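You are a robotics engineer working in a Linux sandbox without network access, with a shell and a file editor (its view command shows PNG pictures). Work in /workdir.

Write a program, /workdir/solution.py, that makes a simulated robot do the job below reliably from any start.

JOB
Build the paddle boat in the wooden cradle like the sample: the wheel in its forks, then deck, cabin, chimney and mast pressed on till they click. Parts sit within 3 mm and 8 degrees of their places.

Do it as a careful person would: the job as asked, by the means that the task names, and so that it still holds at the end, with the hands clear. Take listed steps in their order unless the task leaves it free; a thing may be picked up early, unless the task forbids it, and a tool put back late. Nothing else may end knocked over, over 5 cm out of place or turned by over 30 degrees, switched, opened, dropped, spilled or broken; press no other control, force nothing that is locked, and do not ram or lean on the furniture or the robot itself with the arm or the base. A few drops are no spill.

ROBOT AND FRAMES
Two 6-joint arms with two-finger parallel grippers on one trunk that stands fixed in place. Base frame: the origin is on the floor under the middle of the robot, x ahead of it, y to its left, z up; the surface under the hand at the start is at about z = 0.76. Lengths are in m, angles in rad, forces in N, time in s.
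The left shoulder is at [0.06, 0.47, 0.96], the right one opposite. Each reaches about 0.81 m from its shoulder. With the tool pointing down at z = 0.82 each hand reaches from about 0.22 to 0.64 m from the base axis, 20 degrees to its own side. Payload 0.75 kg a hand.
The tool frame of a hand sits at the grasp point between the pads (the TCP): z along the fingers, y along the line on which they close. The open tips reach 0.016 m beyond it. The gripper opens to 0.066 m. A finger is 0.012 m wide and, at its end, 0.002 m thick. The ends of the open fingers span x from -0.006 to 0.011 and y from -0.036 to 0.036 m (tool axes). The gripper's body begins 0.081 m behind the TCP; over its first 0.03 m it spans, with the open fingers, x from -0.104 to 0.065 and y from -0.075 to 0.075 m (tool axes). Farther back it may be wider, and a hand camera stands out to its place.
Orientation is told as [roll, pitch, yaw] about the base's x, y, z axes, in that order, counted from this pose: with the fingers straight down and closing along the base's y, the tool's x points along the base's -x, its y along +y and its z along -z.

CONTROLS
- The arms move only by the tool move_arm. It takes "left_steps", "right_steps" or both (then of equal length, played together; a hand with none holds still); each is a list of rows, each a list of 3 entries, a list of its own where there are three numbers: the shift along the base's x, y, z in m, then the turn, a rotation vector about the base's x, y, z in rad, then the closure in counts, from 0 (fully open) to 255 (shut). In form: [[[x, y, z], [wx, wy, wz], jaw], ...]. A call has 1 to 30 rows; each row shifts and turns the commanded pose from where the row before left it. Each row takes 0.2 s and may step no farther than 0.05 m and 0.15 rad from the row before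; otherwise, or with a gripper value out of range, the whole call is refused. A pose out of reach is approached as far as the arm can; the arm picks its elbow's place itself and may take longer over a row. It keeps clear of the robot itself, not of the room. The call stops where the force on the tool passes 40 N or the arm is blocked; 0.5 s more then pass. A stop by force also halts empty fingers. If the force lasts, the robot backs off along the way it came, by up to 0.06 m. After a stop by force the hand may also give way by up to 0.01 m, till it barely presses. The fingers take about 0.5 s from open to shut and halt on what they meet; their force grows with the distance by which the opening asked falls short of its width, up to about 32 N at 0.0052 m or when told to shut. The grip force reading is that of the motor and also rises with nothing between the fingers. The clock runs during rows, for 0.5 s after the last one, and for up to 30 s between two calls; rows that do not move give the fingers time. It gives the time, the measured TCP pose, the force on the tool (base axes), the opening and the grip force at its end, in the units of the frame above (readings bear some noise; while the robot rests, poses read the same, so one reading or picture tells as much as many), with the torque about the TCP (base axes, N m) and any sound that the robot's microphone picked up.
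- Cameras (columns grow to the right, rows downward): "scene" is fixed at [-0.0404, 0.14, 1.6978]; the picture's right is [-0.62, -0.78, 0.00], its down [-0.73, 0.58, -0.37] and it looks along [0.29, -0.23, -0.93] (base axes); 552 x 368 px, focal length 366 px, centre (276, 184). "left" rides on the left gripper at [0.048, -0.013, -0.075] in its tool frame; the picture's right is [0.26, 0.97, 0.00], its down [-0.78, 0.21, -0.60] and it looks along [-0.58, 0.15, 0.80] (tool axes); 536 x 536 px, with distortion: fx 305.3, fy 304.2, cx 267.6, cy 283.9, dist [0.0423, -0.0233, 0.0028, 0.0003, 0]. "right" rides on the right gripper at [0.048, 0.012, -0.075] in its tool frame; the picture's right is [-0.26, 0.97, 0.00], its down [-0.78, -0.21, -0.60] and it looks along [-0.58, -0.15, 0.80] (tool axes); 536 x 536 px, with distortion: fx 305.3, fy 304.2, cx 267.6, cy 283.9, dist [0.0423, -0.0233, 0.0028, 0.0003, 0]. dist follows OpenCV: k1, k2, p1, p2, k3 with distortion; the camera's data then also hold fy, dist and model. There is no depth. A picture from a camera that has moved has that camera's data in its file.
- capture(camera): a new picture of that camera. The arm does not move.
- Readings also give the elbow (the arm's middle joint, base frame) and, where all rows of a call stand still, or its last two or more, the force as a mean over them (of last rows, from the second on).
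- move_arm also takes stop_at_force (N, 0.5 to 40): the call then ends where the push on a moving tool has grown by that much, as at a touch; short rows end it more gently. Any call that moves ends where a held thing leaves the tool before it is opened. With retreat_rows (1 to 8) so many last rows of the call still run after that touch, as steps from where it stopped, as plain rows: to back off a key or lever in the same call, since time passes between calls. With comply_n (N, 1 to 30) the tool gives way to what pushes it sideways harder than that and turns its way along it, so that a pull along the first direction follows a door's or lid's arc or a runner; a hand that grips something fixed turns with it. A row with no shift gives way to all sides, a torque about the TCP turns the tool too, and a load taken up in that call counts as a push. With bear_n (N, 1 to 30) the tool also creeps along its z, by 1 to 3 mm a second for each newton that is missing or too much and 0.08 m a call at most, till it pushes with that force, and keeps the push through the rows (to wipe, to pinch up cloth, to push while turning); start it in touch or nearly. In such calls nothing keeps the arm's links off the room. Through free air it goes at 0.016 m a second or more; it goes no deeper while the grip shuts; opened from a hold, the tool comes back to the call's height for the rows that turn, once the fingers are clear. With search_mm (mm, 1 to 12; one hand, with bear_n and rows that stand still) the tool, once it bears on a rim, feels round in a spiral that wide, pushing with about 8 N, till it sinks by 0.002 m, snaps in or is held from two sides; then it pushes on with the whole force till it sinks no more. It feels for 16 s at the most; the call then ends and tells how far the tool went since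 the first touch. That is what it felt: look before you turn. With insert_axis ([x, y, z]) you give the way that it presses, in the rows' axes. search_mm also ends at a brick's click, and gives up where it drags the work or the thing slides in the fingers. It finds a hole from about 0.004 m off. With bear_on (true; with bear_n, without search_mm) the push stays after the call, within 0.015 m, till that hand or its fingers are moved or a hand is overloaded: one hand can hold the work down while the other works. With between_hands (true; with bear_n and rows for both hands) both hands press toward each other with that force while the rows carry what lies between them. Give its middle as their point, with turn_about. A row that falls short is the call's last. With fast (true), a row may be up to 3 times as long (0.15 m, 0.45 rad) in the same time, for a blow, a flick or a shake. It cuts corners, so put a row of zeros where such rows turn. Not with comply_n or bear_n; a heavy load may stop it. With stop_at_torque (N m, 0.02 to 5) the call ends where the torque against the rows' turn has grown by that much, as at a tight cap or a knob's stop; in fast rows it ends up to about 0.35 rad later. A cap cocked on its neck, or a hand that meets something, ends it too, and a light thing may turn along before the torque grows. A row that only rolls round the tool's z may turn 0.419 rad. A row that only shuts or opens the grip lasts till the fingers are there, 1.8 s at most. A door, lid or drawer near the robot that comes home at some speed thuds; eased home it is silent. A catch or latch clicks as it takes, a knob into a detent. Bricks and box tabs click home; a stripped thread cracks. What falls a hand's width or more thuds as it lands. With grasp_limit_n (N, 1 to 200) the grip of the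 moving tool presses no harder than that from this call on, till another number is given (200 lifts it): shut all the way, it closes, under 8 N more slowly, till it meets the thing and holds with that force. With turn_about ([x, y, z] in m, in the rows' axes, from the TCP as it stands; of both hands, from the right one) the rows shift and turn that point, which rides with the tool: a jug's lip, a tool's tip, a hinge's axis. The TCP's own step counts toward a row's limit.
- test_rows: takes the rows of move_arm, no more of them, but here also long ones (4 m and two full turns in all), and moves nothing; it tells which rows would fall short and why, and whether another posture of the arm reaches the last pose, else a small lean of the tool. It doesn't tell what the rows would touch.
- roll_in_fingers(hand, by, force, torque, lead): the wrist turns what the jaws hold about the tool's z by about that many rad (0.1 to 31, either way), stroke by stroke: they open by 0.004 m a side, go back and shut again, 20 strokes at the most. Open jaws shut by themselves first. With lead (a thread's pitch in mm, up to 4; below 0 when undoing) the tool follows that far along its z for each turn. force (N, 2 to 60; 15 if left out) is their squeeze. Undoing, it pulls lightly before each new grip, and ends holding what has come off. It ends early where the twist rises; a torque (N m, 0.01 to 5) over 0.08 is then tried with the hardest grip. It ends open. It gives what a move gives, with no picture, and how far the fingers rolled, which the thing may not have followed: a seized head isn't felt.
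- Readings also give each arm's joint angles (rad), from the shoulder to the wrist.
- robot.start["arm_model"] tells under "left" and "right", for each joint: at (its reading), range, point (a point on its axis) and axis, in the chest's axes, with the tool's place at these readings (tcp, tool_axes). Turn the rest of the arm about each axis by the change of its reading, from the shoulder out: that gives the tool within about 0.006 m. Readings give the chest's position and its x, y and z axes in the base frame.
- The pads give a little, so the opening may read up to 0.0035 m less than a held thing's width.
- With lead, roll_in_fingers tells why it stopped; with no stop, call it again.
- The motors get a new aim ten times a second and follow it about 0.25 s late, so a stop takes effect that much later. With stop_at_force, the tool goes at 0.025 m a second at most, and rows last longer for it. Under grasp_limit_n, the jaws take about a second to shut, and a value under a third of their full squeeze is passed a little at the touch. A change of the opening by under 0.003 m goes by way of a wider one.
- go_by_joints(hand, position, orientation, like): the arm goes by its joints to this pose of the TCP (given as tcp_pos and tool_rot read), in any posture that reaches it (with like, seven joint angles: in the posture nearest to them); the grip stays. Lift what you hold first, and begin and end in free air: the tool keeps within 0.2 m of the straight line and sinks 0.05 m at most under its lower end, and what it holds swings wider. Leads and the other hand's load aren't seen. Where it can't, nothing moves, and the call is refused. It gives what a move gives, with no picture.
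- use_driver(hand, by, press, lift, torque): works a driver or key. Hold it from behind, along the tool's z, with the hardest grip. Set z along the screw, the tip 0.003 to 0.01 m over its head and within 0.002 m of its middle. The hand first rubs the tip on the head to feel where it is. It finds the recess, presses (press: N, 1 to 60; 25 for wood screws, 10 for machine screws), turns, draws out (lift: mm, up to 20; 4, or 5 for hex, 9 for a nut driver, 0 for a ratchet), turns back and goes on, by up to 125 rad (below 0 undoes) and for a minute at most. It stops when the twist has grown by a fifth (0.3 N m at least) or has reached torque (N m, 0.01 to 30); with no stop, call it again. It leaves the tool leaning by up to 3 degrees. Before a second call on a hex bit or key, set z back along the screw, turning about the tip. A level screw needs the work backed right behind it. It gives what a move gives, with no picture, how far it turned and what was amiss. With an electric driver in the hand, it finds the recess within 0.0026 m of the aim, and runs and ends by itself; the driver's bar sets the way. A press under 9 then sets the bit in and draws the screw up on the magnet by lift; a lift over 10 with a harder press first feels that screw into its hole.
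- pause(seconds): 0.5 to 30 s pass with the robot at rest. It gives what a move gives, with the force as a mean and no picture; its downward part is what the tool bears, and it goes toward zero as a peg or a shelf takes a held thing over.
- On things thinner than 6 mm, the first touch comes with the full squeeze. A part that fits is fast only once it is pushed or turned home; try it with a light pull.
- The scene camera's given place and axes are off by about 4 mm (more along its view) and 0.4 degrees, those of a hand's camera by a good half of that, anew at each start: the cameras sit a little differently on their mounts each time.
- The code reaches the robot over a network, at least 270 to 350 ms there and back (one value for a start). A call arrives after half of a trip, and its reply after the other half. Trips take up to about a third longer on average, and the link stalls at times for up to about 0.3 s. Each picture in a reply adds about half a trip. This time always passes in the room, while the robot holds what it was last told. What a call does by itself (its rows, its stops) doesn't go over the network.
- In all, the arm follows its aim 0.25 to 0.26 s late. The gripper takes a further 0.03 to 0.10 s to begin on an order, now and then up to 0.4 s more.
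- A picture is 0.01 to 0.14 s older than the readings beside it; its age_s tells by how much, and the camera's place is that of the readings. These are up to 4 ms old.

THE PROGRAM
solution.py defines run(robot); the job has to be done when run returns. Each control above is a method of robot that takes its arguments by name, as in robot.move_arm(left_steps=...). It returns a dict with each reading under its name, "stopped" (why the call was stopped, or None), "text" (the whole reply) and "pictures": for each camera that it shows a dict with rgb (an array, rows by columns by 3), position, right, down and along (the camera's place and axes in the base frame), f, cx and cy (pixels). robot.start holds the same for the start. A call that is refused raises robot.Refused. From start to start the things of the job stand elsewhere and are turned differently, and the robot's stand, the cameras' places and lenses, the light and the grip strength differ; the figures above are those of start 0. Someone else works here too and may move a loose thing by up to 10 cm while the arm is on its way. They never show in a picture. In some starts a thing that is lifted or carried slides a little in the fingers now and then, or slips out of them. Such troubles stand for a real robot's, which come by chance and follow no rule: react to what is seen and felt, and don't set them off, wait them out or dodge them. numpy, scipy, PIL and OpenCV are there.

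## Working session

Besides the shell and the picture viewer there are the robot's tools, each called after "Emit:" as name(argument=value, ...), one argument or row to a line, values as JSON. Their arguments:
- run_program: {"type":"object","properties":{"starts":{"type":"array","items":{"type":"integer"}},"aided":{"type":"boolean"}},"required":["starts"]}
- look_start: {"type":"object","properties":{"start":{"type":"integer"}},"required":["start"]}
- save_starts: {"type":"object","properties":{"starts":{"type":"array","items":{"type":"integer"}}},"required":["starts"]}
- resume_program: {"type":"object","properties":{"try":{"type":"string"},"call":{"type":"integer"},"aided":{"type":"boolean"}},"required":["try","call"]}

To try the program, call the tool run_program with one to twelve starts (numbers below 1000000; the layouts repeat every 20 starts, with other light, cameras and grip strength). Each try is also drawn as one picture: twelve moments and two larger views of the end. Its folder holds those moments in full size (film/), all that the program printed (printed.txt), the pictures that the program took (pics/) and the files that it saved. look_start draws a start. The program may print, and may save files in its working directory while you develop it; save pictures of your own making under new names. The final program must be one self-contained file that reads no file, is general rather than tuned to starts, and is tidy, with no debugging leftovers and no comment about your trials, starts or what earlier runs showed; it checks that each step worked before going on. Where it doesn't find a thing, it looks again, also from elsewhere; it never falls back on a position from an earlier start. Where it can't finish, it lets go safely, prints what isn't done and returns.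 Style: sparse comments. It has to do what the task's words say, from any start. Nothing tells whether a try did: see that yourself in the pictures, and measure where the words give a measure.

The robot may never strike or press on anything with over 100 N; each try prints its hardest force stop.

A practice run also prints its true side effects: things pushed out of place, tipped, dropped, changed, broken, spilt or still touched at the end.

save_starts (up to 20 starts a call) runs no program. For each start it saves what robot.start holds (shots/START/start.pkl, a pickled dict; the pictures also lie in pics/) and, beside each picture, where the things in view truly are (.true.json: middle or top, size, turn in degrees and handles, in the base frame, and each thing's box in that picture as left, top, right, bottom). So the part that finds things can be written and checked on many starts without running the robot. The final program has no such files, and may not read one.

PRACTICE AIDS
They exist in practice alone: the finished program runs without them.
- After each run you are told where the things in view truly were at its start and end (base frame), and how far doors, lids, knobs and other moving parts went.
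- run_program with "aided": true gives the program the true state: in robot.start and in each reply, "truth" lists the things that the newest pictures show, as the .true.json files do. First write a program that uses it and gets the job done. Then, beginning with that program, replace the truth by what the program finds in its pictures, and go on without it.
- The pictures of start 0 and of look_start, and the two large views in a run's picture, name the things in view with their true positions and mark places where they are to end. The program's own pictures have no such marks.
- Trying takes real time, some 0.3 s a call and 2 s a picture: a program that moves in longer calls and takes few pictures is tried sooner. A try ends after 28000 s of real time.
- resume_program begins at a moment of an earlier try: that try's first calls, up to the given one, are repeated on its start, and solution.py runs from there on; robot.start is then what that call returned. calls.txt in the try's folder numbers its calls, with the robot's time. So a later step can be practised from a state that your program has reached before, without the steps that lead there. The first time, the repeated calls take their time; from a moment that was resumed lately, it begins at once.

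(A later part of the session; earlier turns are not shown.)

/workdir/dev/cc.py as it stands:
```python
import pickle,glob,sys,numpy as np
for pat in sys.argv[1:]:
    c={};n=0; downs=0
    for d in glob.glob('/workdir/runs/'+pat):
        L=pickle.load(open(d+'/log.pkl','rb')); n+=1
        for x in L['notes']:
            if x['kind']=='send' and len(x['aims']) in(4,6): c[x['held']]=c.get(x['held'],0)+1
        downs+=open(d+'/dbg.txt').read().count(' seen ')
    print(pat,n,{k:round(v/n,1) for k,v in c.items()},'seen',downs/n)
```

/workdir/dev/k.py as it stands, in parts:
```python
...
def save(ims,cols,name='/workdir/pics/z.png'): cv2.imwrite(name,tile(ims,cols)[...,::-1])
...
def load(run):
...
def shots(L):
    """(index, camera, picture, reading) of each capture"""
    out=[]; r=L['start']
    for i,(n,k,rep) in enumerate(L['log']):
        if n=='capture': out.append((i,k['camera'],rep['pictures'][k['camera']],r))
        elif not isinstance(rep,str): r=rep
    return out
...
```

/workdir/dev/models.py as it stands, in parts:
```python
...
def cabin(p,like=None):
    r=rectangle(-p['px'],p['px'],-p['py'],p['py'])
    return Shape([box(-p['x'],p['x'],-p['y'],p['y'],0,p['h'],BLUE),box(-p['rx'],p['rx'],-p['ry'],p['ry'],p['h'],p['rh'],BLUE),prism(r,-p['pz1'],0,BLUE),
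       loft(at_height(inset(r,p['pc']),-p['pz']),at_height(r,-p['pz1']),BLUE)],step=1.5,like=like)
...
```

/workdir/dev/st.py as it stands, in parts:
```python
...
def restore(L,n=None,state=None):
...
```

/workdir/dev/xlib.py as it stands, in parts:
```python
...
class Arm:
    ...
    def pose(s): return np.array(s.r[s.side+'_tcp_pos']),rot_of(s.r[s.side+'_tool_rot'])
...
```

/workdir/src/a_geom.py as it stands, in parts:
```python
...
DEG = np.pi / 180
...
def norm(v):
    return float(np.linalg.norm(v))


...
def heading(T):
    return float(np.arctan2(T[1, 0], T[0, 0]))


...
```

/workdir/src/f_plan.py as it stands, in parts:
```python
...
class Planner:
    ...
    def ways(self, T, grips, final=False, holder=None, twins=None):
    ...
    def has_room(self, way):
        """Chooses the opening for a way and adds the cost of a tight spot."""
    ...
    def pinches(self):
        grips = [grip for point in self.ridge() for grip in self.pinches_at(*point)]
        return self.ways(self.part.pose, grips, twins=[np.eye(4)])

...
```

Emit:
run_program(
  starts=[9130,9131,9136,9129,9122,9125,9126,9133,9134,9138],
)

```text
start 9130: the program ran to its end; ended at 726 s after 283 calls; force stops 0; side effects: none; picture: runs/074_start9130/film.png
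truly, at the start (base frame, m): red hull middle [0.347, 0.352, 0.774], turned -133.0 degrees; green paddle wheel middle [0.375, 0.205, 0.779], turned -100.0 degrees; yellow deck middle [0.355, -0.089, 0.766], turned 0.0 degrees; blue cabin middle [0.277, -0.023, 0.778], turned 84.0 degrees; orange chimney middle [0.312, 0.053, 0.782], turned 77.0 degrees; purple mast middle [0.44, 0.128, 0.765], turned -45.0 degrees; glued sample boat middle [0.502, 0.126, 0.817], turned -90.0 degrees; marker pen middle [0.555, 0.15, 0.769], turned -78.0 degrees; kitchen scale tare button middle [0.519, -0.205, 0.779], slid to -0.0 (shut 0.0, open 0.002); olive towel middle [0.695, 0.249, 0.781]; kitchen scale middle [0.605, -0.15, 0.769], turned -90.0 degrees
truly, at the end (base frame, m): red hull middle [0.374, 0.065, 0.784], turned -90.0 degrees; green paddle wheel middle [0.376, 0.128, 0.791], turned -90.0 degrees; yellow deck middle [0.374, 0.065, 0.798], turned -90.0 degrees; blue cabin middle [0.374, 0.054, 0.816], turned 89.0 degrees; orange chimney middle [0.375, 0.09, 0.82], turned 14.0 degrees; purple mast middle [0.374, 0.026, 0.831], turned 90.0 degrees; kitchen scale tare button middle [0.519, -0.205, 0.779], slid to -0.0 (shut 0.0, open 0.002); glued sample boat middle [0.502, 0.126, 0.817], turned -90.0 degrees; marker pen middle [0.555, 0.15, 0.769], turned -78.0 degrees
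truly, parts that move: kitchen scale tare button slides from 0 (shut) to 2 (open) mm: -0 at the start, -0 to -0 on the way, -0 at the end; sealer timer turns from -120 (shut) to 120 (open) degrees: -51.4 at the start, -51.4 to -51.4 on the way, -51.4 at the end; sealer arm turns from -20 (shut) to 0 (open) degrees: -20 at the start, -20 to -20 on the way, -20 at the end
The boat is built.
calls 283 pictures 93 real 1410 cpu 164

start 9131: the program ran to its end; ended at 1083 s after 391 calls; force stops 0; side effects: none; picture: runs/074_start9131/film.png
truly, at the start (base frame, m): red hull middle [0.497, 0.341, 0.774], turned -173.0 degrees; green paddle wheel middle [0.407, 0.257, 0.779], turned -95.0 degrees; yellow deck middle [0.302, -0.107, 0.766], turned -92.0 degrees; blue cabin middle [0.535, 0.039, 0.778], turned -61.0 degrees; orange chimney middle [0.306, 0.057, 0.782], turned -28.0 degrees; purple mast middle [0.316, 0.142, 0.768], turned -69.0 degrees; glued sample boat middle [0.502, 0.176, 0.817], turned -90.0 degrees; marker pen middle [0.555, 0.2, 0.769], turned -78.0 degrees; kitchen scale tare button middle [0.519, -0.155, 0.779], slid to -0.0 (shut 0.0, open 0.002); olive towel middle [0.695, 0.3, 0.781]; kitchen scale middle [0.605, -0.1, 0.769], turned -90.0 degrees
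truly, at the end (base frame, m): red hull middle [0.374, 0.115, 0.784], turned -90.0 degrees; green paddle wheel middle [0.373, 0.178, 0.791], turned -90.0 degrees; yellow deck middle [0.374, 0.115, 0.798], turned -90.0 degrees; blue cabin middle [0.374, 0.105, 0.816], turned -89.0 degrees; orange chimney middle [0.374, 0.141, 0.82], turned -72.0 degrees; purple mast middle [0.374, 0.077, 0.831], turned 90.0 degrees; glued sample boat middle [0.502, 0.176, 0.817], turned -90.0 degrees; marker pen middle [0.555, 0.2, 0.769], turned -78.0 degrees; kitchen scale tare button middle [0.519, -0.155, 0.779], slid to -0.0 (shut 0.0, open 0.002)
truly, parts that move: kitchen scale tare button slides from 0 (shut) to 2 (open) mm: -0 at the start, -0 to -0 on the way, -0 at the end; sealer timer turns from -120 (shut) to 120 (open) degrees: -51.4 at the start, -51.4 to -51.4 on the way, -51.4 at the end; sealer arm turns from -20 (shut) to 0 (open) degrees: -20 at the start, -20 to -20 on the way, -20 at the end
the cabin is not where it was
neither hand can get at the cabin
neither hand can get at the cabin
neither hand can get at the cabin
The boat is built.
calls 391 pictures 137 real 1862 cpu 265

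start 9136: the program ran to its end; ended at 792 s after 325 calls; force stops 0; side effects: none; picture: runs/074_start9136/film.png
truly, at the start (base frame, m): red hull middle [0.387, 0.371, 0.774], turned 32.0 degrees; green paddle wheel middle [0.418, 0.249, 0.779], turned -86.0 degrees; yellow deck middle [0.302, -0.086, 0.766], turned -95.0 degrees; blue cabin middle [0.425, -0.044, 0.778], turned -145.0 degrees; orange chimney middle [0.447, 0.139, 0.782], turned -109.0 degrees; purple mast middle [0.441, -0.187, 0.764], turned 174.0 degrees; glued sample boat middle [0.502, 0.176, 0.817], turned -90.0 degrees; kitchen scale tare button middle [0.519, -0.155, 0.779], slid to -0.0 (shut 0.0, open 0.002); marker pen middle [0.555, 0.2, 0.769], turned -78.0 degrees; kitchen scale middle [0.605, -0.1, 0.769], turned -90.0 degrees; olive towel middle [0.695, 0.299, 0.781]
truly, at the end (base frame, m): red hull middle [0.374, 0.115, 0.784], turned -90.0 degrees; green paddle wheel middle [0.375, 0.179, 0.791], turned -90.0 degrees; yellow deck middle [0.374, 0.115, 0.798], turned -90.0 degrees; blue cabin middle [0.374, 0.105, 0.816], turned -89.0 degrees; orange chimney middle [0.374, 0.141, 0.82], turned -40.0 degrees; purple mast middle [0.374, 0.077, 0.831], turned 92.0 degrees; glued sample boat middle [0.502, 0.176, 0.817], turned -90.0 degrees; kitchen scale tare button middle [0.519, -0.155, 0.779], slid to -0.0 (shut 0.0, open 0.002); marker pen middle [0.555, 0.2, 0.769], turned -78.0 degrees
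truly, parts that move: kitchen scale tare button slides from 0 (shut) to 2 (open) mm: -0 at the start, -0 to -0 on the way, -0 at the end; sealer timer turns from -120 (shut) to 120 (open) degrees: -51.4 at the start, -51.4 to -51.4 on the way, -51.4 at the end; sealer arm turns from -20 (shut) to 0 (open) degrees: -20 at the start, -20 to -20 on the way, -20 at the end
The boat is built.
calls 325 pictures 104 real 1461 cpu 155

start 9129: the program ran to its end; ended at 701 s after 269 calls; force stops 0; side effects: none; picture: runs/074_start9129/film.png
truly, at the start (base frame, m): red hull middle [0.374, 0.258, 0.774], turned 154.0 degrees; green paddle wheel middle [0.353, 0.109, 0.779], turned -86.0 degrees; yellow deck middle [0.265, -0.251, 0.766], turned -90.0 degrees; blue cabin middle [0.391, -0.205, 0.778], turned 46.0 degrees; orange chimney middle [0.342, -0.154, 0.769], turned -140.0 degrees; purple mast middle [0.322, -0.081, 0.774], turned 162.0 degrees; glued sample boat middle [0.452, 0.026, 0.817], turned -90.0 degrees; marker pen middle [0.505, 0.05, 0.769], turned -78.0 degrees; olive towel middle [0.645, 0.149, 0.781]; kitchen scale tare button middle [0.469, -0.305, 0.779], slid to -0.0 (shut 0.0, open 0.002); kitchen scale middle [0.555, -0.25, 0.769], turned -90.0 degrees
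truly, at the end (base frame, m): red hull middle [0.325, -0.035, 0.784], turned -90.0 degrees; green paddle wheel middle [0.326, 0.029, 0.791], turned -90.0 degrees; yellow deck middle [0.325, -0.035, 0.798], turned -90.0 degrees; blue cabin middle [0.325, -0.045, 0.816], turned 89.0 degrees; orange chimney middle [0.325, -0.009, 0.82], turned 33.0 degrees; purple mast middle [0.325, -0.073, 0.831], turned 89.0 degrees; kitchen scale tare button middle [0.469, -0.305, 0.779], slid to -0.0 (shut 0.0, open 0.002); kitchen scale middle [0.555, -0.25, 0.769], turned -90.0 degrees
truly, parts that move: kitchen scale tare button slides from 0 (shut) to 2 (open) mm: -0 at the start, -0 to -0 on the way, -0 at the end; sealer timer turns from -120 (shut) to 120 (open) degrees: -51.4 at the start, -51.4 to -51.4 on the way, -51.4 at the end; sealer arm turns from -20 (shut) to 0 (open) degrees: -20 at the start, -20 to -20 on the way, -20 at the end
The boat is built.
calls 269 pictures 94 real 1375 cpu 174

start 9122: the program ran to its end; ended at 671 s after 266 calls; force stops 0; side effects: none; picture: runs/074_start9122/film.png
truly, at the start (base frame, m): red hull middle [0.36, 0.297, 0.774], turned -84.0 degrees; green paddle wheel middle [0.457, 0.207, 0.779], turned -70.0 degrees; yellow deck middle [0.34, -0.164, 0.766], turned -93.0 degrees; blue cabin middle [0.435, -0.24, 0.778], turned 68.0 degrees; orange chimney middle [0.424, -0.074, 0.782], turned -146.0 degrees; purple mast middle [0.436, -0.153, 0.764], turned -70.0 degrees; kitchen scale tare button middle [0.569, -0.205, 0.779], slid to -0.0 (shut 0.0, open 0.002); glued sample boat middle [0.552, 0.126, 0.817], turned -90.0 degrees; kitchen scale middle [0.655, -0.15, 0.769], turned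 -90.0 degrees; marker pen middle [0.605, 0.15, 0.769], turned -78.0 degrees
truly, at the end (base frame, m): red hull middle [0.424, 0.064, 0.784], turned -90.0 degrees; green paddle wheel middle [0.423, 0.127, 0.791], turned -89.0 degrees; yellow deck middle [0.424, 0.064, 0.798], turned -90.0 degrees; blue cabin middle [0.424, 0.053, 0.816], turned -90.0 degrees; orange chimney middle [0.424, 0.089, 0.82], turned -179.0 degrees; purple mast middle [0.425, 0.025, 0.831], turned 90.0 degrees; kitchen scale tare button middle [0.569, -0.205, 0.779], slid to -0.0 (shut 0.0, open 0.002); glued sample boat middle [0.552, 0.126, 0.817], turned -90.0 degrees
truly, parts that move: kitchen scale tare button slides from 0 (shut) to 2 (open) mm: -0 at the start, -0 to -0 on the way, -0 at the end; sealer timer turns from -120 (shut) to 120 (open) degrees: -51.4 at the start, -51.4 to -51.4 on the way, -51.4 at the end
The boat is built.
calls 266 pictures 89 real 1297 cpu 135

start 9125: the program ran to its end; ended at 863 s after 356 calls; force stops 0; side effects: none; picture: runs/074_start9125/film.png
truly, at the start (base frame, m): red hull middle [0.43, 0.239, 0.774], turned -51.0 degrees; green paddle wheel middle [0.38, 0.11, 0.779], turned -90.0 degrees; yellow deck middle [0.252, -0.272, 0.766], turned -95.0 degrees; blue cabin middle [0.377, -0.337, 0.778], turned 45.0 degrees; orange chimney middle [0.254, 0.033, 0.782], turned 158.0 degrees; purple mast middle [0.359, -0.1, 0.772], turned 36.0 degrees; glued sample boat middle [0.452, 0.026, 0.817], turned -90.0 degrees; marker pen middle [0.505, 0.05, 0.769], turned -78.0 degrees; kitchen scale tare button middle [0.469, -0.305, 0.779], slid to -0.0 (shut 0.0, open 0.002); kitchen scale middle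 [0.555, -0.25, 0.769], turned -90.0 degrees; olive towel middle [0.645, 0.149, 0.781]; sealer timer middle [0.677, -0.167, 0.79], turned to -51.4 degrees (shut -120.0, open 120.0)
truly, at the end (base frame, m): red hull middle [0.325, -0.037, 0.784], turned -90.0 degrees; green paddle wheel middle [0.326, 0.027, 0.791], turned -90.0 degrees; yellow deck middle [0.325, -0.037, 0.798], turned -90.0 degrees; blue cabin middle [0.325, -0.047, 0.816], turned 90.0 degrees; orange chimney middle [0.325, -0.011, 0.82], turned 154.0 degrees; purple mast middle [0.325, -0.075, 0.831], turned 89.0 degrees; kitchen scale tare button middle [0.469, -0.305, 0.779], slid to -0.0 (shut 0.0, open 0.002); kitchen scale middle [0.555, -0.25, 0.769], turned -90.0 degrees
truly, parts that move: kitchen scale tare button slides from 0 (shut) to 2 (open) mm: -0 at the start, -0 to -0 on the way, -0 at the end; sealer timer turns from -120 (shut) to 120 (open) degrees: -51.4 at the start, -51.4 to -51.4 on the way, -51.4 at the end; tool cupboard door turns from 0 (shut) to 108 (open) degrees: 0 at the start, 0 to 0 on the way, 0 at the end
The boat is built.
calls 356 pictures 105 real 1547 cpu 176

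start 9126: the program ran to its end; ended at 961 s after 396 calls; force stops 0; side effects: none; picture: runs/074_start9126/film.png
truly, at the start (base frame, m): red hull middle [0.355, 0.258, 0.774], turned 20.0 degrees; green paddle wheel middle [0.409, 0.104, 0.779], turned -128.0 degrees; yellow deck middle [0.307, -0.251, 0.766], turned -101.0 degrees; blue cabin middle [0.526, -0.115, 0.778], turned -55.0 degrees; orange chimney middle [0.462, -0.193, 0.782], turned 91.0 degrees; purple mast middle [0.405, -0.159, 0.768], turned -19.0 degrees; glued sample boat middle [0.502, 0.026, 0.817], turned -90.0 degrees; marker pen middle [0.555, 0.05, 0.769], turned -78.0 degrees; olive towel middle [0.695, 0.149, 0.781]
truly, at the end (base frame, m): red hull middle [0.375, -0.036, 0.784], turned -91.0 degrees; green paddle wheel middle [0.374, 0.027, 0.791], turned -91.0 degrees; yellow deck middle [0.375, -0.036, 0.798], turned -91.0 degrees; blue cabin middle [0.375, -0.046, 0.816], turned -91.0 degrees; orange chimney middle [0.375, -0.01, 0.82], turned 137.0 degrees; purple mast middle [0.374, -0.074, 0.831], turned 91.0 degrees; kitchen scale tare button middle [0.519, -0.305, 0.779], slid to -0.0 (shut 0.0, open 0.002); kitchen scale middle [0.605, -0.25, 0.769], turned -90.0 degrees
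truly, parts that move: kitchen scale tare button slides from 0 (shut) to 2 (open) mm: -0 at the start, -0 to -0 on the way, -0 at the end; sealer timer turns from -120 (shut) to 120 (open) degrees: -51.4 at the start, -51.4 to -51.4 on the way, -51.4 at the end; sealer arm turns from -20 (shut) to 0 (open) degrees: -20 at the start, -20 to -20 on the way, -20 at the end
the wheel does not sit in its place
The boat is built.
calls 396 pictures 110 real 1682 cpu 183

start 9133: the program ran to its end; ended at 655 s after 277 calls; force stops 0; side effects: none; picture: runs/074_start9133/film.png
truly, at the start (base frame, m): red hull middle [0.338, 0.244, 0.774], turned -85.0 degrees; green paddle wheel middle [0.43, 0.16, 0.779], turned -90.0 degrees; yellow deck middle [0.305, -0.195, 0.766], turned -83.0 degrees; blue cabin middle [0.475, -0.062, 0.778], turned 124.0 degrees; orange chimney middle [0.287, -0.022, 0.782], turned -126.0 degrees; purple mast middle [0.413, -0.182, 0.764], turned -33.0 degrees; glued sample boat middle [0.502, 0.076, 0.817], turned -90.0 degrees; marker pen middle [0.555, 0.1, 0.769], turned -78.0 degrees; kitchen scale tare button middle [0.519, -0.255, 0.779], slid to -0.0 (shut 0.0, open 0.002); kitchen scale middle [0.605, -0.2, 0.769], turned -90.0 degrees; olive towel middle [0.695, 0.2, 0.781]
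truly, at the end (base frame, m): red hull middle [0.374, 0.015, 0.784], turned -90.0 degrees; green paddle wheel middle [0.375, 0.079, 0.791], turned -90.0 degrees; yellow deck middle [0.374, 0.015, 0.798], turned -90.0 degrees; blue cabin middle [0.374, 0.005, 0.816], turned 89.0 degrees; orange chimney middle [0.374, 0.041, 0.82], turned -163.0 degrees; purple mast middle [0.374, -0.023, 0.831], turned 92.0 degrees; kitchen scale tare button middle [0.519, -0.255, 0.779], slid to -0.0 (shut 0.0, open 0.002); kitchen scale middle [0.605, -0.2, 0.769], turned -90.0 degrees; glued sample boat middle [0.502, 0.076, 0.817], turned -90.0 degrees
truly, parts that move: kitchen scale tare button slides from 0 (shut) to 2 (open) mm: -0 at the start, -0 to -0 on the way, -0 at the end; sealer timer turns from -120 (shut) to 120 (open) degrees: -51.4 at the start, -51.4 to -51.4 on the way, -51.4 at the end; top stock drawer slides from 0 (shut) to 475 (open) mm: 0 at the start, 0 to 0 on the way, 0 at the end; tool cupboard door turns from 0 (shut) to 108 (open) degrees: 0 at the start, 0 to 0 on the way, 0 at the end; sealer arm turns from -20 (shut) to 0 (open) degrees: -20 at the start, -20 to -20 on the way, -20 at the end
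The boat is built.
calls 277 pictures 87 real 1280 cpu 128

start 9134: the program ran to its end; ended at 728 s after 284 calls; force stops 0; side effects: none; picture: runs/074_start9134/film.png
truly, at the start (base frame, m): red hull middle [0.401, 0.403, 0.774], turned -90.0 degrees; green paddle wheel middle [0.48, 0.31, 0.779], turned -90.0 degrees; yellow deck middle [0.36, -0.044, 0.766], turned -101.0 degrees; blue cabin middle [0.356, 0.154, 0.778], turned 154.0 degrees; orange chimney middle [0.505, 0.099, 0.782], turned 58.0 degrees; purple mast middle [0.373, 0.059, 0.772], turned 99.0 degrees; kitchen scale tare button middle [0.569, -0.105, 0.779], slid to -0.0 (shut 0.0, open 0.002); kitchen scale middle [0.655, -0.05, 0.769], turned -90.0 degrees; glued sample boat middle [0.552, 0.226, 0.817], turned -90.0 degrees; marker pen middle [0.605, 0.25, 0.769], turned -78.0 degrees
truly, at the end (base frame, m): red hull middle [0.424, 0.165, 0.784], turned -90.0 degrees; green paddle wheel middle [0.424, 0.228, 0.791], turned -90.0 degrees; yellow deck middle [0.424, 0.165, 0.798], turned -90.0 degrees; blue cabin middle [0.424, 0.154, 0.816], turned 90.0 degrees; orange chimney middle [0.424, 0.19, 0.82], turned 10.0 degrees; purple mast middle [0.424, 0.127, 0.831], turned 90.0 degrees; glued sample boat middle [0.552, 0.226, 0.817], turned -90.0 degrees
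truly, parts that move: kitchen scale tare button slides from 0 (shut) to 2 (open) mm: -0 at the start, -0 to -0 on the way, -0 at the end; sealer timer turns from -120 (shut) to 120 (open) degrees: -51.4 at the start, -51.4 to -51.4 on the way, -51.4 at the end; sealer arm turns from -20 (shut) to 0 (open) degrees: -20 at the start, -20 to -20 on the way, -20 at the end
The boat is built.
calls 284 pictures 92 real 1406 cpu 176

start 9138: the program ran to its end; ended at 840 s after 343 calls; force stops 0; side effects: none; picture: runs/074_start9138/film.png
truly, at the start (base frame, m): red hull middle [0.383, 0.373, 0.774], turned 148.0 degrees; green paddle wheel middle [0.339, 0.203, 0.779], turned -97.0 degrees; yellow deck middle [0.274, -0.166, 0.766], turned -109.0 degrees; blue cabin middle [0.395, -0.108, 0.778], turned -170.0 degrees; orange chimney middle [0.447, -0.024, 0.782], turned -105.0 degrees; purple mast middle [0.337, 0.016, 0.774], turned 68.0 degrees; glued sample boat middle [0.452, 0.126, 0.817], turned -90.0 degrees; kitchen scale tare button middle [0.469, -0.205, 0.779], slid to -0.0 (shut 0.0, open 0.002); marker pen middle [0.505, 0.15, 0.769], turned -78.0 degrees; kitchen scale middle [0.555, -0.15, 0.769], turned -90.0 degrees
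truly, at the end (base frame, m): red hull middle [0.324, 0.065, 0.784], turned -90.0 degrees; green paddle wheel middle [0.325, 0.129, 0.791], turned -90.0 degrees; yellow deck middle [0.324, 0.065, 0.798], turned -90.0 degrees; blue cabin middle [0.324, 0.055, 0.816], turned -90.0 degrees; orange chimney middle [0.324, 0.091, 0.82], turned -146.0 degrees; purple mast middle [0.324, 0.027, 0.831], turned 92.0 degrees; kitchen scale tare button middle [0.469, -0.205, 0.779], slid to -0.0 (shut 0.0, open 0.002); glued sample boat middle [0.452, 0.126, 0.817], turned -90.0 degrees; marker pen middle [0.505, 0.15, 0.769], turned -78.0 degrees; kitchen scale middle [0.555, -0.15, 0.769], turned -90.0 degrees; olive towel middle [0.645, 0.249, 0.781]
truly, parts that move: kitchen scale tare button slides from 0 (shut) to 2 (open) mm: -0 at the start, -0 to -0 on the way, -0 at the end; sealer timer turns from -120 (shut) to 120 (open) degrees: -51.4 at the start, -51.4 to -51.4 on the way, -51.4 at the end; sealer arm turns from -20 (shut) to 0 (open) degrees: -20 at the start, -20 to -20 on the way, -20 at the end
the deck is not in the fingers as it was
there is no room to put the deck down
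the arm was stopped: stopped in row 1 (right hand): the held thing left the tool; the commanded pose is now the measured one
The boat is built.
calls 343 pictures 101 real 1527 cpu 180
```

```bash
cd /workdir/dev; python runup.py '074*' 2>&1 | cut -c1-150; python cc.py '074*'; cd ../runs; grep -H "heard.*pop" 074*/dbg.txt; for s in 9131 9138 9126; do echo "== $s"; grep -B8 -A7 '!!' 074_start$s/dbg.txt | cut -c1-130; done
```

```text
074_start9122 {'chi l': 2.7, 'mas l': 13.1}
074_start9125 {'chi r': 6.2, 'mas l': 11.7}
074_start9126 {'chi r': 5.2, 'mas r': 5.7}
074_start9129 {'chi l': 6.0, 'mas l': 14.7}
074_start9130 {'chi l': 1.7, 'mas r': 10.5}
074_start9131 {'chi l': 2.8, 'mas l': 11.1}
074_start9133 {'chi l': 4.5, 'mas l': 10.5}
074_start9134 {'chi l': 5.4, 'mas l': 11.1}
074_start9136 {'chi l': 0.4, 'mas l': 11.0}
074_start9138 {'chi l': 4.4, 'mas r': 7.4}
074* 10 {None: 37.9, 'mast': 15.5, 'hull': 3.7, 'wheel': 4.3, 'deck': 5.3, 'cabin': 10.2, 'chimney': 11.1} seen 0.7
074_start9126/dbg.txt:[199/66]   heard pop
074_start9138/dbg.txt:[161/55]   heard pop
== 9131
[150/52]   down [-0.6 -0.9  2. ] [-5.7, 6.0, 8.6] 4
[151/52]   down [-0.7 -1.2  2.1] [6.0, -2.3, 4.3] 8
[152/52]   down [-1.4 -1.   2. ] [1.8, -0.4, 3.0] 12
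[153/53]   seen [-1.1 -1.1  2.   0.4  0.1  0.6]
[158/55]   deck sits [ 0.3  0.   1.9 -2.   0.2  0.3] 0.76 snaps 0 pops 0
[162/56]   heard snap
[162/56]   fingertips on deck [ 0.1 -0.4  1.1] 4.6
[167/58] cabin left 7.0
[170/59] !! the cabin is not where it was
[175/61]   seat [-0.8 -0.1  0.4  0.2  0.   0.1] 0.93 659
[175/61]   review deck 0.96 383
[180/63]   seeking cabin
[186/66] !! neither hand can get at the cabin
[190/68]   seat [-0.8 -0.4  0.4 -0.3  0.1  0.1] 0.85 732
[190/68]   review deck 0.93 439
[194/70] !! neither hand can get at the cabin
[198/72]   seat [-0.7 -0.3  0.5 -0.3  0.1  0.1] 0.86 756
[198/72]   review deck 0.94 444
[223/83] !! neither hand can get at the cabin
[227/85]   seat [-0.8 -0.4  0.4 -0.2  0.2  0.1] 0.87 724
[227/85]   review deck 0.93 439
[231/87] cabin left 6.5
[239/89]   at grip 1 [-0.4 -0.7  0.8 -0.1  0.3 -0.1]
[254/93] cabin left left True 1.3
[262/95]   at grip 0 [ 0.9 -0.6  0.4 -0.2 -0.3  0.1]
[267/97]   look 11.94
== 9138
[87/33] wheel left left True 0.0
[97/35]   at grip 1 [-0.4  0.5 -1.   0.4  0.3 -0.1]
[102/37]   look 10.37
[106/38]   look 0.59
[107/38]   down [ 0.3  0.8 -0.3] [-3.9, 4.4, 4.2] 4
[112/40]   wheel sits [-0.7  0.7 -0.3 -0.9  0.5 -0. ] 0.83 snaps 0 pops 0
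[117/42] deck right right True 2.3
[125/44]   at grip 0 [ 1.1  1.2  0.7  0.2 -0.   0.1]
[128/45] !! the deck is not in the fingers as it was
[128/45] !! there is no room to put the deck down
[129/45] stopped in row 1 (right hand): the held thing left the tool; the commanded pose is now the measured one
[129/45] !! the arm was stopped: stopped in row 1 (right hand): the held thing left the tool; the commanded pose is now the measur
[135/47]   seat [ 0.  -0.4 -0.   0.3  0.1 -0.3] 0.96 507
[135/47]   review wheel 0.75 212
[140/49] deck right right True 2.2
[148/51]   at grip 0 [ 0.8 -1.1 -0.8 -0.1  0.2 -0. ]
[155/54]   look 6.01
[157/55]   look 1.39
[158/55]   down [ 0.6 -0.   1.3] [-1.7, -5.6, 6.2] 4
== 9126
[103/37]   at grip 0 [ 1.3 -1.2  1.2  0.1 -0.1  0.2]
[108/39]   look 5.55
[111/40]   look 0.55
[112/40]   down [ 1.2 -0.7  3.5] [-4.9, 8.5, 6.3] 4
[113/40]   down [ 1.2 -0.8  3.5] [-1.6, 3.1, 0.7] 8
[114/40]   down [ 1.  -0.3  3.4] [-3.5, 5.0, 5.4] 12
[115/41]   seen [ 0.9 -0.3  3.7 81.4 -1.   0. ]
[120/43]   wheel sits [ 1.8 -0.8  2.1 -0.3  0.8  0.1] 0.83 snaps 0 pops 0
[120/43] !! the wheel does not sit in its place
[125/45]   seat [ 1.8 -0.5  1.9 -0.3 -2.6  0.4] 0.82 505
[135/49] deck right right True 0.9
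[143/51]   at grip 0 [ 0.   0.7 -0.  -0.4  0.   0. ]
[150/54]   slid [ 1.7 -0.1  2.1  0.  -6.7  0.4] 0.96
[150/54]   look 5.3
[154/55]   look 2.03
[156/56]   look 0.5
```

```bash
cd /workdir; cat src/f_plan.py
```

```text
# ---------------------------------------------------------------- which hand holds a part how

BACK, GRAZE = 55.0, 1.7
SPARE = np.array([0.06, 0.06, 0.22, 0.1, 0.07, 0.12])
MOST_TILT, LEANS = 43 * DEG, (0, 20, -20, 36, -36)
HANDOVER_COST, RELAY_COST = 4.0, 4.5


class Way:
    """An arm's grip on a part that is at T, to take it from there or to leave it there."""

    def __init__(self, arm, grip, T, twin, cost, final=False):
        self.arm, self.grip, self.pose, self.twin = arm, grip, T, twin
        self.cost, self.final = cost, final
        self.hand = T @ twin @ grip.pose
        self.opening = None

    def doubt(self, part):
        return part.doubt(self.grip.pose, self.pose)


class Plan:
    """A pick and an end; between them a meeting of the hands, if the end is the other arm's."""

    def __init__(self, cost, pick, end, meeting=None):
        self.cost, self.pick, self.end, self.meeting = cost, pick, end, meeting


class Planner:
    def __init__(self, world, part):
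        self.world, self.part = world, part
        self.meetings = {}
        self.fittings = self.ways(world.home(part), [g for g in part.grips if g.fits], True)

    @staticmethod
    def effort(arm, H, spare=SPARE):
        """The strain of having the hand at H and backing away from there; None if it is out of reach."""
        angles = [arm.solve(T) for T in (H, H @ shift(z=-BACK), shift(z=40) @ H)]
        if any(q is None or not arm.allows(q, spare) for q in angles):
            return None
        return (arm.strain(angles[0]) + arm.strain(angles[1])) / 2

    def ways(self, T, grips, final=False, holder=None, twins=None):
        out = []
        for twin, grip in itertools.product(twins or self.part.twins, grips):
            H = T @ twin @ grip.pose
            tilt = np.arccos(np.clip(-H[2, 2], -1, 1))
            if tilt > MOST_TILT or abs(H[2, 1]) > 0.3:
                continue
            for arm in [holder] if holder else self.world.arms:
                effort = self.effort(arm, H, 0.03 if holder else SPARE)
                if effort is not None:
                    cost = grip.cost + effort + (tilt / DEG / (22 if final else 30)) ** 2 + (H[2, 1] / 0.12) ** 2
                    out.append(Way(arm, grip, T, twin, cost + self.part.doubt(grip.pose, T), final))
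        return sorted(out, key=lambda way: way.cost)

    def has_room(self, way):
        """Chooses the opening for a way and adds the cost of a tight spot."""
        if way.opening is None:
            way.opening, best = 0, 99.0
            world, grip = self.world, way.grip
            narrow = min(round(grip.width + 11), 66)
            openings = [(round(grip.opening), 0), (narrow, 0.7), (narrow - 4, 2 + 2 * way.final)]
            but = [self.part] + [t for t in world.parts if way.final and world.on_cradle(t)]
            low = shift(z=GRAZE) @ way.hand
            shut = world.room(hand_shape(round(grip.width) + 2), low, but + [world.hull] * way.final)
            for opening, cost in openings if shut > 3 * way.final else ():
                hand = hand_shape(opening)
                if cost >= best or apply(low, hand.corners)[:, 2].min() < TABLE or world.room(hand, low, but) <= 0:
                    continue
                room = min(world.room(hand, shift(z=4) @ low @ shift(z=-d), but) for d in (0, 12, 30, BACK))
                cost += 6 * max(0, 1 - min(room, shut + 1) / 7.5) ** 2 if way.final else 3 * max(0, 1 - room / 5.5) ** 2
                clear = world.least_on(world.uncluttered, apply(low, np.outer((0.5, -0.5), opening * Y)))
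                cost += 4 * max(0, 1 - clear / 10)
                if room > 0.8 and cost < best and not way.arm.is_held_back(hand, way.hand):
                    way.opening, best = opening, cost
            way.cost += best
        return way.opening > 0

    def meeting(self, giver, taker):
        """Where and how two hands can both hold the part: the cost, its pose and the twin for the taker."""
        key = (giver.arm, giver.grip, taker.grip)
        if key not in self.meetings:
            twins = self.part.twins[::max(len(self.part.twins) // 8, 1)]
            found = (self.meeting_place(giver, taker, twin) for twin in twins)
            self.meetings[key] = min((m for m in found if m), key=lambda m: m[0], default=None)
        return self.meetings[key]

    def meeting_place(self, giver, taker, twin):
        A, B = giver.grip.pose, twin @ taker.grip.pose
        first, second = hand_shape(round(giver.grip.width + 14)), hand_shape(round(taker.grip.opening))
        apart = min(distance(first, A, second, B @ shift(z=-d)) for d in (0, 15, 35))
        if angle_between(A[:3, 2], B[:3, 2]) < 75 * DEG or apart < 5:
            return None
        across = unit(A[:3, 2] - B[:3, 2]) * -giver.arm.sign
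        up = -unit(A[:3, 2] + B[:3, 2] + 0.01 * A[:3, 0])
        up = unit(up - across * (up @ across))
        level, middle, found = np.array([cross(across, up), across, up]), (A[:3, 3] + B[:3, 3]) / 2, []
        for yaw, roll, pitch in itertools.product((0, -30, 30), (0, -20, 20), range(-150, 181, 30)):
            R = rot_z(yaw * DEG) @ rot_x(roll * DEG) @ rot_y(pitch * DEG) @ level
            if max(R[2] @ A[:3, 2], R[2] @ B[:3, 2]) > 0.1:
                continue
            for x, height in itertools.product((0, 70), (95, 130, 170)):
                T = pose(R, (self.world.cradle.pose[0, 3] + x, 0, TABLE + height) - R @ middle)
                efforts = [self.effort(giver.arm, T @ A), self.effort(taker.arm, T @ B)]
                if None not in efforts:
                    found.append((sum(efforts) + height / 100 + 2 * max(0, 1 - apart / 12), T))
        for cost, T in sorted(found, key=lambda t: t[0]):
            shapes = [(first, T @ A), (second, T @ B), (second, T @ B @ shift(z=-BACK)), (self.part.shape, T)]
            if all(self.world.room(s, S, [self.part]) > 25 and apply(S, s.corners)[:, 2].min() > TABLE + 55
                   for s, S in shapes):
                return cost, T, twin
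        return None

    def best(self, picks, ends, limit=40.0, handover=True):
        """The cheapest plan from one of the picks to one of the ends."""
        best = None
        for pick in picks:
            for end in ends:
                if end.arm is pick.arm and end.grip is pick.grip and pick.cost + end.cost < limit:
                    if self.has_room(pick) and self.has_room(end) and pick.cost + end.cost < limit:
                        best = Plan(pick.cost + end.cost, pick, end)
                        limit = best.cost
        if handover and picks and ends and picks[0].cost + ends[0].cost + HANDOVER_COST < limit:
            givers, takers = self.shortlist(picks), self.shortlist(ends)
            pairs = [(a.cost + b.cost + HANDOVER_COST, a, b) for a in givers for b in takers if a.arm is not b.arm]
            for cost, pick, end in sorted(pairs, key=lambda t: t[0])[:60]:
                meeting = self.meeting(pick, end) if cost + 2 < limit else None
                if meeting and cost + meeting[0] < limit:
                    best = Plan(cost + meeting[0], pick, end, (meeting[1] @ inv(pick.twin), pick.twin @ meeting[2]))
                    limit = best.cost
        return best

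    def shortlist(self, ways):
        """For each arm, the best few ways with different grips that have room."""
        out = {}
        for way in ways:
            key = (way.arm, way.grip)
            if key not in out and sum(arm is way.arm for arm, _ in out) < 8 and self.has_room(way):
                out[key] = way
        return list(out.values())

    def spots(self, *avoid):
        """Poses in which the part can be laid on the bare table, the handiest first."""
        world, part, out = self.world, self.part, []
        rests = part.rests[:2 if part is world.mast else 1]
        for x, y, spare in world.bare_spots(part):
            turns = (0,) if part.round and part is not world.wheel else range(0, 360, 30)
            for R, degrees in itertools.product(rests, turns):
                T = part.resting(rot_z(degrees * DEG) @ R, x, y, TABLE)
                if not any(world.alike(part, T, S, 30, 25) for S in (*avoid, *part.dead_ends)):
                    reach = max(norm(np.array([x, y]) - arm.shoulder[:2]) for arm in world.arms)
                    out.append((reach / 60 + 3 * max(0, 1 - spare / 40), T))
        out = [t for t in sorted(out, key=lambda t: t[0]) if world.is_bare(part, t[1])]
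        return [T for _, T in out[:60]]

    def relay(self, picks, limit):
        """The cheapest plan that lays the part down where it can then be taken and fitted."""
        best, found = None, []
        grips = list({way.grip for way in self.shortlist(picks)})
        for T in self.spots(self.part.pose):
            onward = self.best(self.ways(T, self.part.grips), self.fittings, limit - RELAY_COST)
            if onward:
                found.append((onward.cost + RELAY_COST, T))
                plan = self.best(picks, self.ways(T, grips), limit - found[-1][0], handover=False)
                if plan:
                    best, limit = plan, plan.cost + found[-1][0]
        for cost, T in sorted(found, key=lambda t: t[0])[:0 if best else 4]:
            plan = self.best(picks, self.ways(T, self.part.grips), limit - cost)
            if plan:
                best, limit = plan, plan.cost + cost
        return best

    @staticmethod
    def grip_as_held(arm):
        S = inv(arm.grip)
        return Grip(S[:3, 3], S[:3, 1], S[:3, 2], arm.width, min(arm.width + 22, 66), False)

    def way_as_held(self, arm, poses, final=False):
        """The best way to leave the held part at one of these poses as it sits in the fingers, or None."""
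        grip = self.grip_as_held(arm)
        ways = sorted((way for T in poses for way in self.ways(T, [grip], final, arm)), key=lambda way: way.cost)
        return min(itertools.islice(filter(self.has_room, ways), 12), key=lambda way: way.cost, default=None)

    def way_down(self, arm):
        """How to leave the held part on the table: as it lies best, or else as it hangs."""
        world, part = self.world, self.part
        way = self.way_as_held(arm, self.spots())
        hanging = DOWNWARD @ arm.grip[:3, :3]
        level = TABLE + max(2.5 - apply(arm.grip, part.shape.corners)[:, 2].max(), 0)
        here = arm.hand()[:2, 3]
        for x, y, _ in sorted(world.bare_spots(part), key=lambda s: norm(s[:2] - here) - 4 * min(s[2], 40)):
            poses = [part.resting(rot_z(a * DEG) @ hanging, x, y, level) for a in range(0, 360, 30)]
            way = way or self.way_as_held(arm, [T for T in poses if world.is_bare(part, T)])
            if way:
                return way
        raise Trouble(f"there is no room to put the {part.name} down")

    def way_to_turn(self, T, by):
        """The best way to take the upright mast at T and turn it, with the camera on the side of its flag, or None."""
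        ways = self.ways(T, [g for g in self.part.grips if g.fits and g.pose[0, 0] < 0])
        for way in ways:
            effort = self.effort(way.arm, T @ pose(rot_z(by)) @ way.grip.pose)
            way.cost += (20 if effort is None else effort) + 40 * (1 + way.hand[2, 2])
        return min(filter(self.has_room, ways), key=lambda way: way.cost, default=None)

    def boxed_in(self):
        """Whether the boat, once built, would leave no room to take the part from where it lies."""
        boat = self.world.sample.shape, self.world.cradle.pose
        picks = filter(self.has_room, self.ways(self.part.pose, self.part.grips))
        return all(distance(hand_shape(way.opening), way.hand, *boat) < 3 for way in picks)

    def ridge(self):
        """Points on the part's top along its length, each with the height of the underside there."""
        shape, T, out = self.part.shape, self.part.pose, []
        size = shape.high - shape.low
        length = size.max() * np.eye(3)[size.argmax()]
        for share in np.linspace(-0.42, 0.42, 11) if size.max() > 60 else (0, -0.2, 0.2):
            point = shape.middle * UP + share * length
            top, under = (100 - 100 * shape.first_hit(point + 100 * s * T[2, :3], point[None])[0][0] for s in (1, -1))
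            if min(top, under) > -20:
                out.append((apply(T, point) + top * UP, apply(T, point)[2] - under))
        return out

    def pinches_at(self, top, under):
        """Makeshift grips across the part at a point of its ridge, at any turn."""
        part, back, out = self.part, inv(self.part.pose), []
        lie = np.arctan2(*part.pose[1::-1, (part.shape.high - part.shape.low).argmax()])
        pads = np.array(list(itertools.product((-4.5, 0, 4.5), np.arange(-33.0, 34), (-1.5, -5, -10, -16))))
        for turn, lean in itertools.product(range(0, 360, 18), LEANS):
            height = max(under + 1.2 + abs(lean) / 15, top[2] - 21)
            H = back @ pose(attitude(lie + turn * DEG, lean * DEG), (*top[:2], height))
            within = pads[part.shape.depth(apply(H, pads)) < 0, 1]
            if len(within) and 4 < np.ptp(within) < 55:
                width, H = np.ptp(within) + 1, H @ shift(y=(within.min() + within.max()) / 2)
                touching = min(np.sum(within < within.min() + 2), np.sum(within > within.max() - 2))
                cost = 1.5 + 3 / touching + norm(H[:3, 3] - part.shape.middle) / 30
                grip = Grip(H[:3, 3], H[:3, 1], H[:3, 2], width, min(width + 16, 66), False, cost)
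                grip.leeway = max(width - 3, 4)
                if distance(hand_shape(round(grip.opening)), grip.pose, part.shape, np.eye(4)) > 2:
                    out.append(grip)
        for grip in out:
            grip.cost += min(grip.width - min(g.width for g in out), 6) / 3
        return out

    def pinches(self):
        grips = [grip for point in self.ridge() for grip in self.pinches_at(*point)]
        return self.ways(self.part.pose, grips, twins=[np.eye(4)])

    def plan(self, aside=False):
        """How to fit the part, or to bring it nearer to that; with aside, how to lay it out of the way.

        Where no end is found, the plan is a pick alone; where no hand can grip the part, there is none.
        """
        picks = self.ways(self.part.pose, self.part.grips)
        plan = None if aside else self.best(picks, self.fittings)
        if plan is None or plan.cost > RELAY_COST + 2 + 6 * (plan.meeting is not None):
            plan = self.relay(picks, plan.cost if plan else 40.0) or plan
        if plan is None or plan.pick.doubt(self.part) > 3:
            picks = [way for way in picks + self.pinches() if way.doubt(self.part) < 4]
            pick = min(self.shortlist(sorted(picks, key=lambda way: way.cost)), key=lambda way: way.cost, default=None)
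            return Plan(pick.cost, pick, None) if pick else None
        return plan

    def drag(self):
        """The arm, the pose of its shut fingertips on the part and the step that draws it into the open, or None."""
        world, part, middle = self.world, self.part, self.part.middle()
        steps, hands = [], []
        spots = [np.array([x, y, middle[2]]) for x, y, spare in world.bare_spots(part) if spare > 8]
        for spot in sorted(spots, key=lambda p: norm(p - middle))[:25]:
            step = unit(spot - middle) * np.clip(norm(spot - middle), 25, 50)
            room = min(world.room(part.shape, shift(*(s * step + 4 * UP)) @ part.pose, [part]) for s in (0.3, 0.6, 1))
            cost = 6 * max(0, 1 - room / 6) + min(norm(spot - arm.shoulder) for arm in world.arms) / 150
            cost += 3 * max(0, 1 - trunk_gap(part.shape, shift(*step) @ part.pose) / 60)
            steps.append((cost + norm(spot - middle) / 40, step))
        for (top, _), turn, lean in itertools.product(self.ridge(), range(0, 360, 30), LEANS):
            H = pose(attitude(turn * DEG, lean * DEG), top)
            cost = norm(top - middle) / 15 + (lean / 25) ** 2 + 2 * abs(H[:3, 0] @ part.pose[:3, 2])
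            hands.append((cost + part.doubt(inv(part.pose) @ H, part.pose), H))
        hands = [H for _, H in sorted(hands, key=lambda t: t[0]) if world.room(hand_shape(0), H, [part]) > 2]
        for _, step in sorted(steps, key=lambda t: t[0])[:6]:
            for H, arm in itertools.product(hands, world.arms):
                poses = [shift(*v) @ H for v in (step, step / 2, ORIGIN, 30 * UP)]
                if all(self.effort(arm, T) is not None and world.room(hand_shape(0), T, [part]) > 2
                       and not arm.is_held_back(hand_shape(0), T) for T in poses):
                    return arm, H, step
        return None
```

```bash
cd /workdir/dev; cat > t2.py <<'E'
from st import *
L=load('074_start9131')
S=shots(L)
L2=load('074_start9138'); S2=shots(L2)
save([cv2.resize(S[n][2]['rgb'],(400,400)) for n in (58,63,64,65,85,86,88)]+[cv2.resize(S2[n][2]['rgb'],(400,400)) for n in (42,43,44,47,48)],4)
for n in (66,70,83,87):
    job=restore(L,n); W=job.world; print(n,W.cabin.pose[:3,3],heading(W.cabin.pose)/DEG, W.cabin.pose[:3,2],[norm(W.cabin.pose[:2,3]-a.shoulder[:2]) for a in W.arms])
    P=Planner(W,W.cabin); w=P.ways(W.cabin.pose,W.cabin.grips); print(len(w),[(x.arm.side,round(x.cost,1),P.has_room(x)) for x in w]); w=P.pinches(); print(len(w),sum(P.has_room(x) for x in w))
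E
python t2.py
```

```text
66 [602.3   73.81 765.02] 120.91822282465435 [0. 0. 1.] [671.645345600601, 767.781982652324]
6 [('left', np.float64(2.5), False), ('left', np.float64(2.5), False), ('left', np.float64(2.8), False), ('left', np.float64(2.8), False), ('left', np.float64(2.9), False), ('left', np.float64(2.9), False)]
18 0
70 [602.44  73.67 765.11] 120.9294404343202 [0. 0. 1.] [671.844269676229, 767.783876197929]
6 [('left', np.float64(2.5), False), ('left', np.float64(2.5), False), ('left', np.float64(2.8), False), ('left', np.float64(2.8), False), ('left', np.float64(2.9), False), ('left', np.float64(2.9), False)]
18 0
83 [602.51  73.72 765.06] 120.88137089696572 [0. 0. 1.] [671.8714926789314, 767.8692922420115]
6 [('left', np.float64(2.5), False), ('left', np.float64(2.5), False), ('left', np.float64(2.8), False), ('left', np.float64(2.8), False), ('left', np.float64(2.9), False), ('left', np.float64(2.9), False)]
18 0
87 [602.69  73.68 765.15] 120.96303021812369 [0. 0. 1.] [672.0393287706614, 767.9685498129603]
4 [('left', np.float64(2.5), False), ('left', np.float64(2.5), False), ('left', np.float64(2.8), False), ('left', np.float64(2.8), False)]
18 1
```

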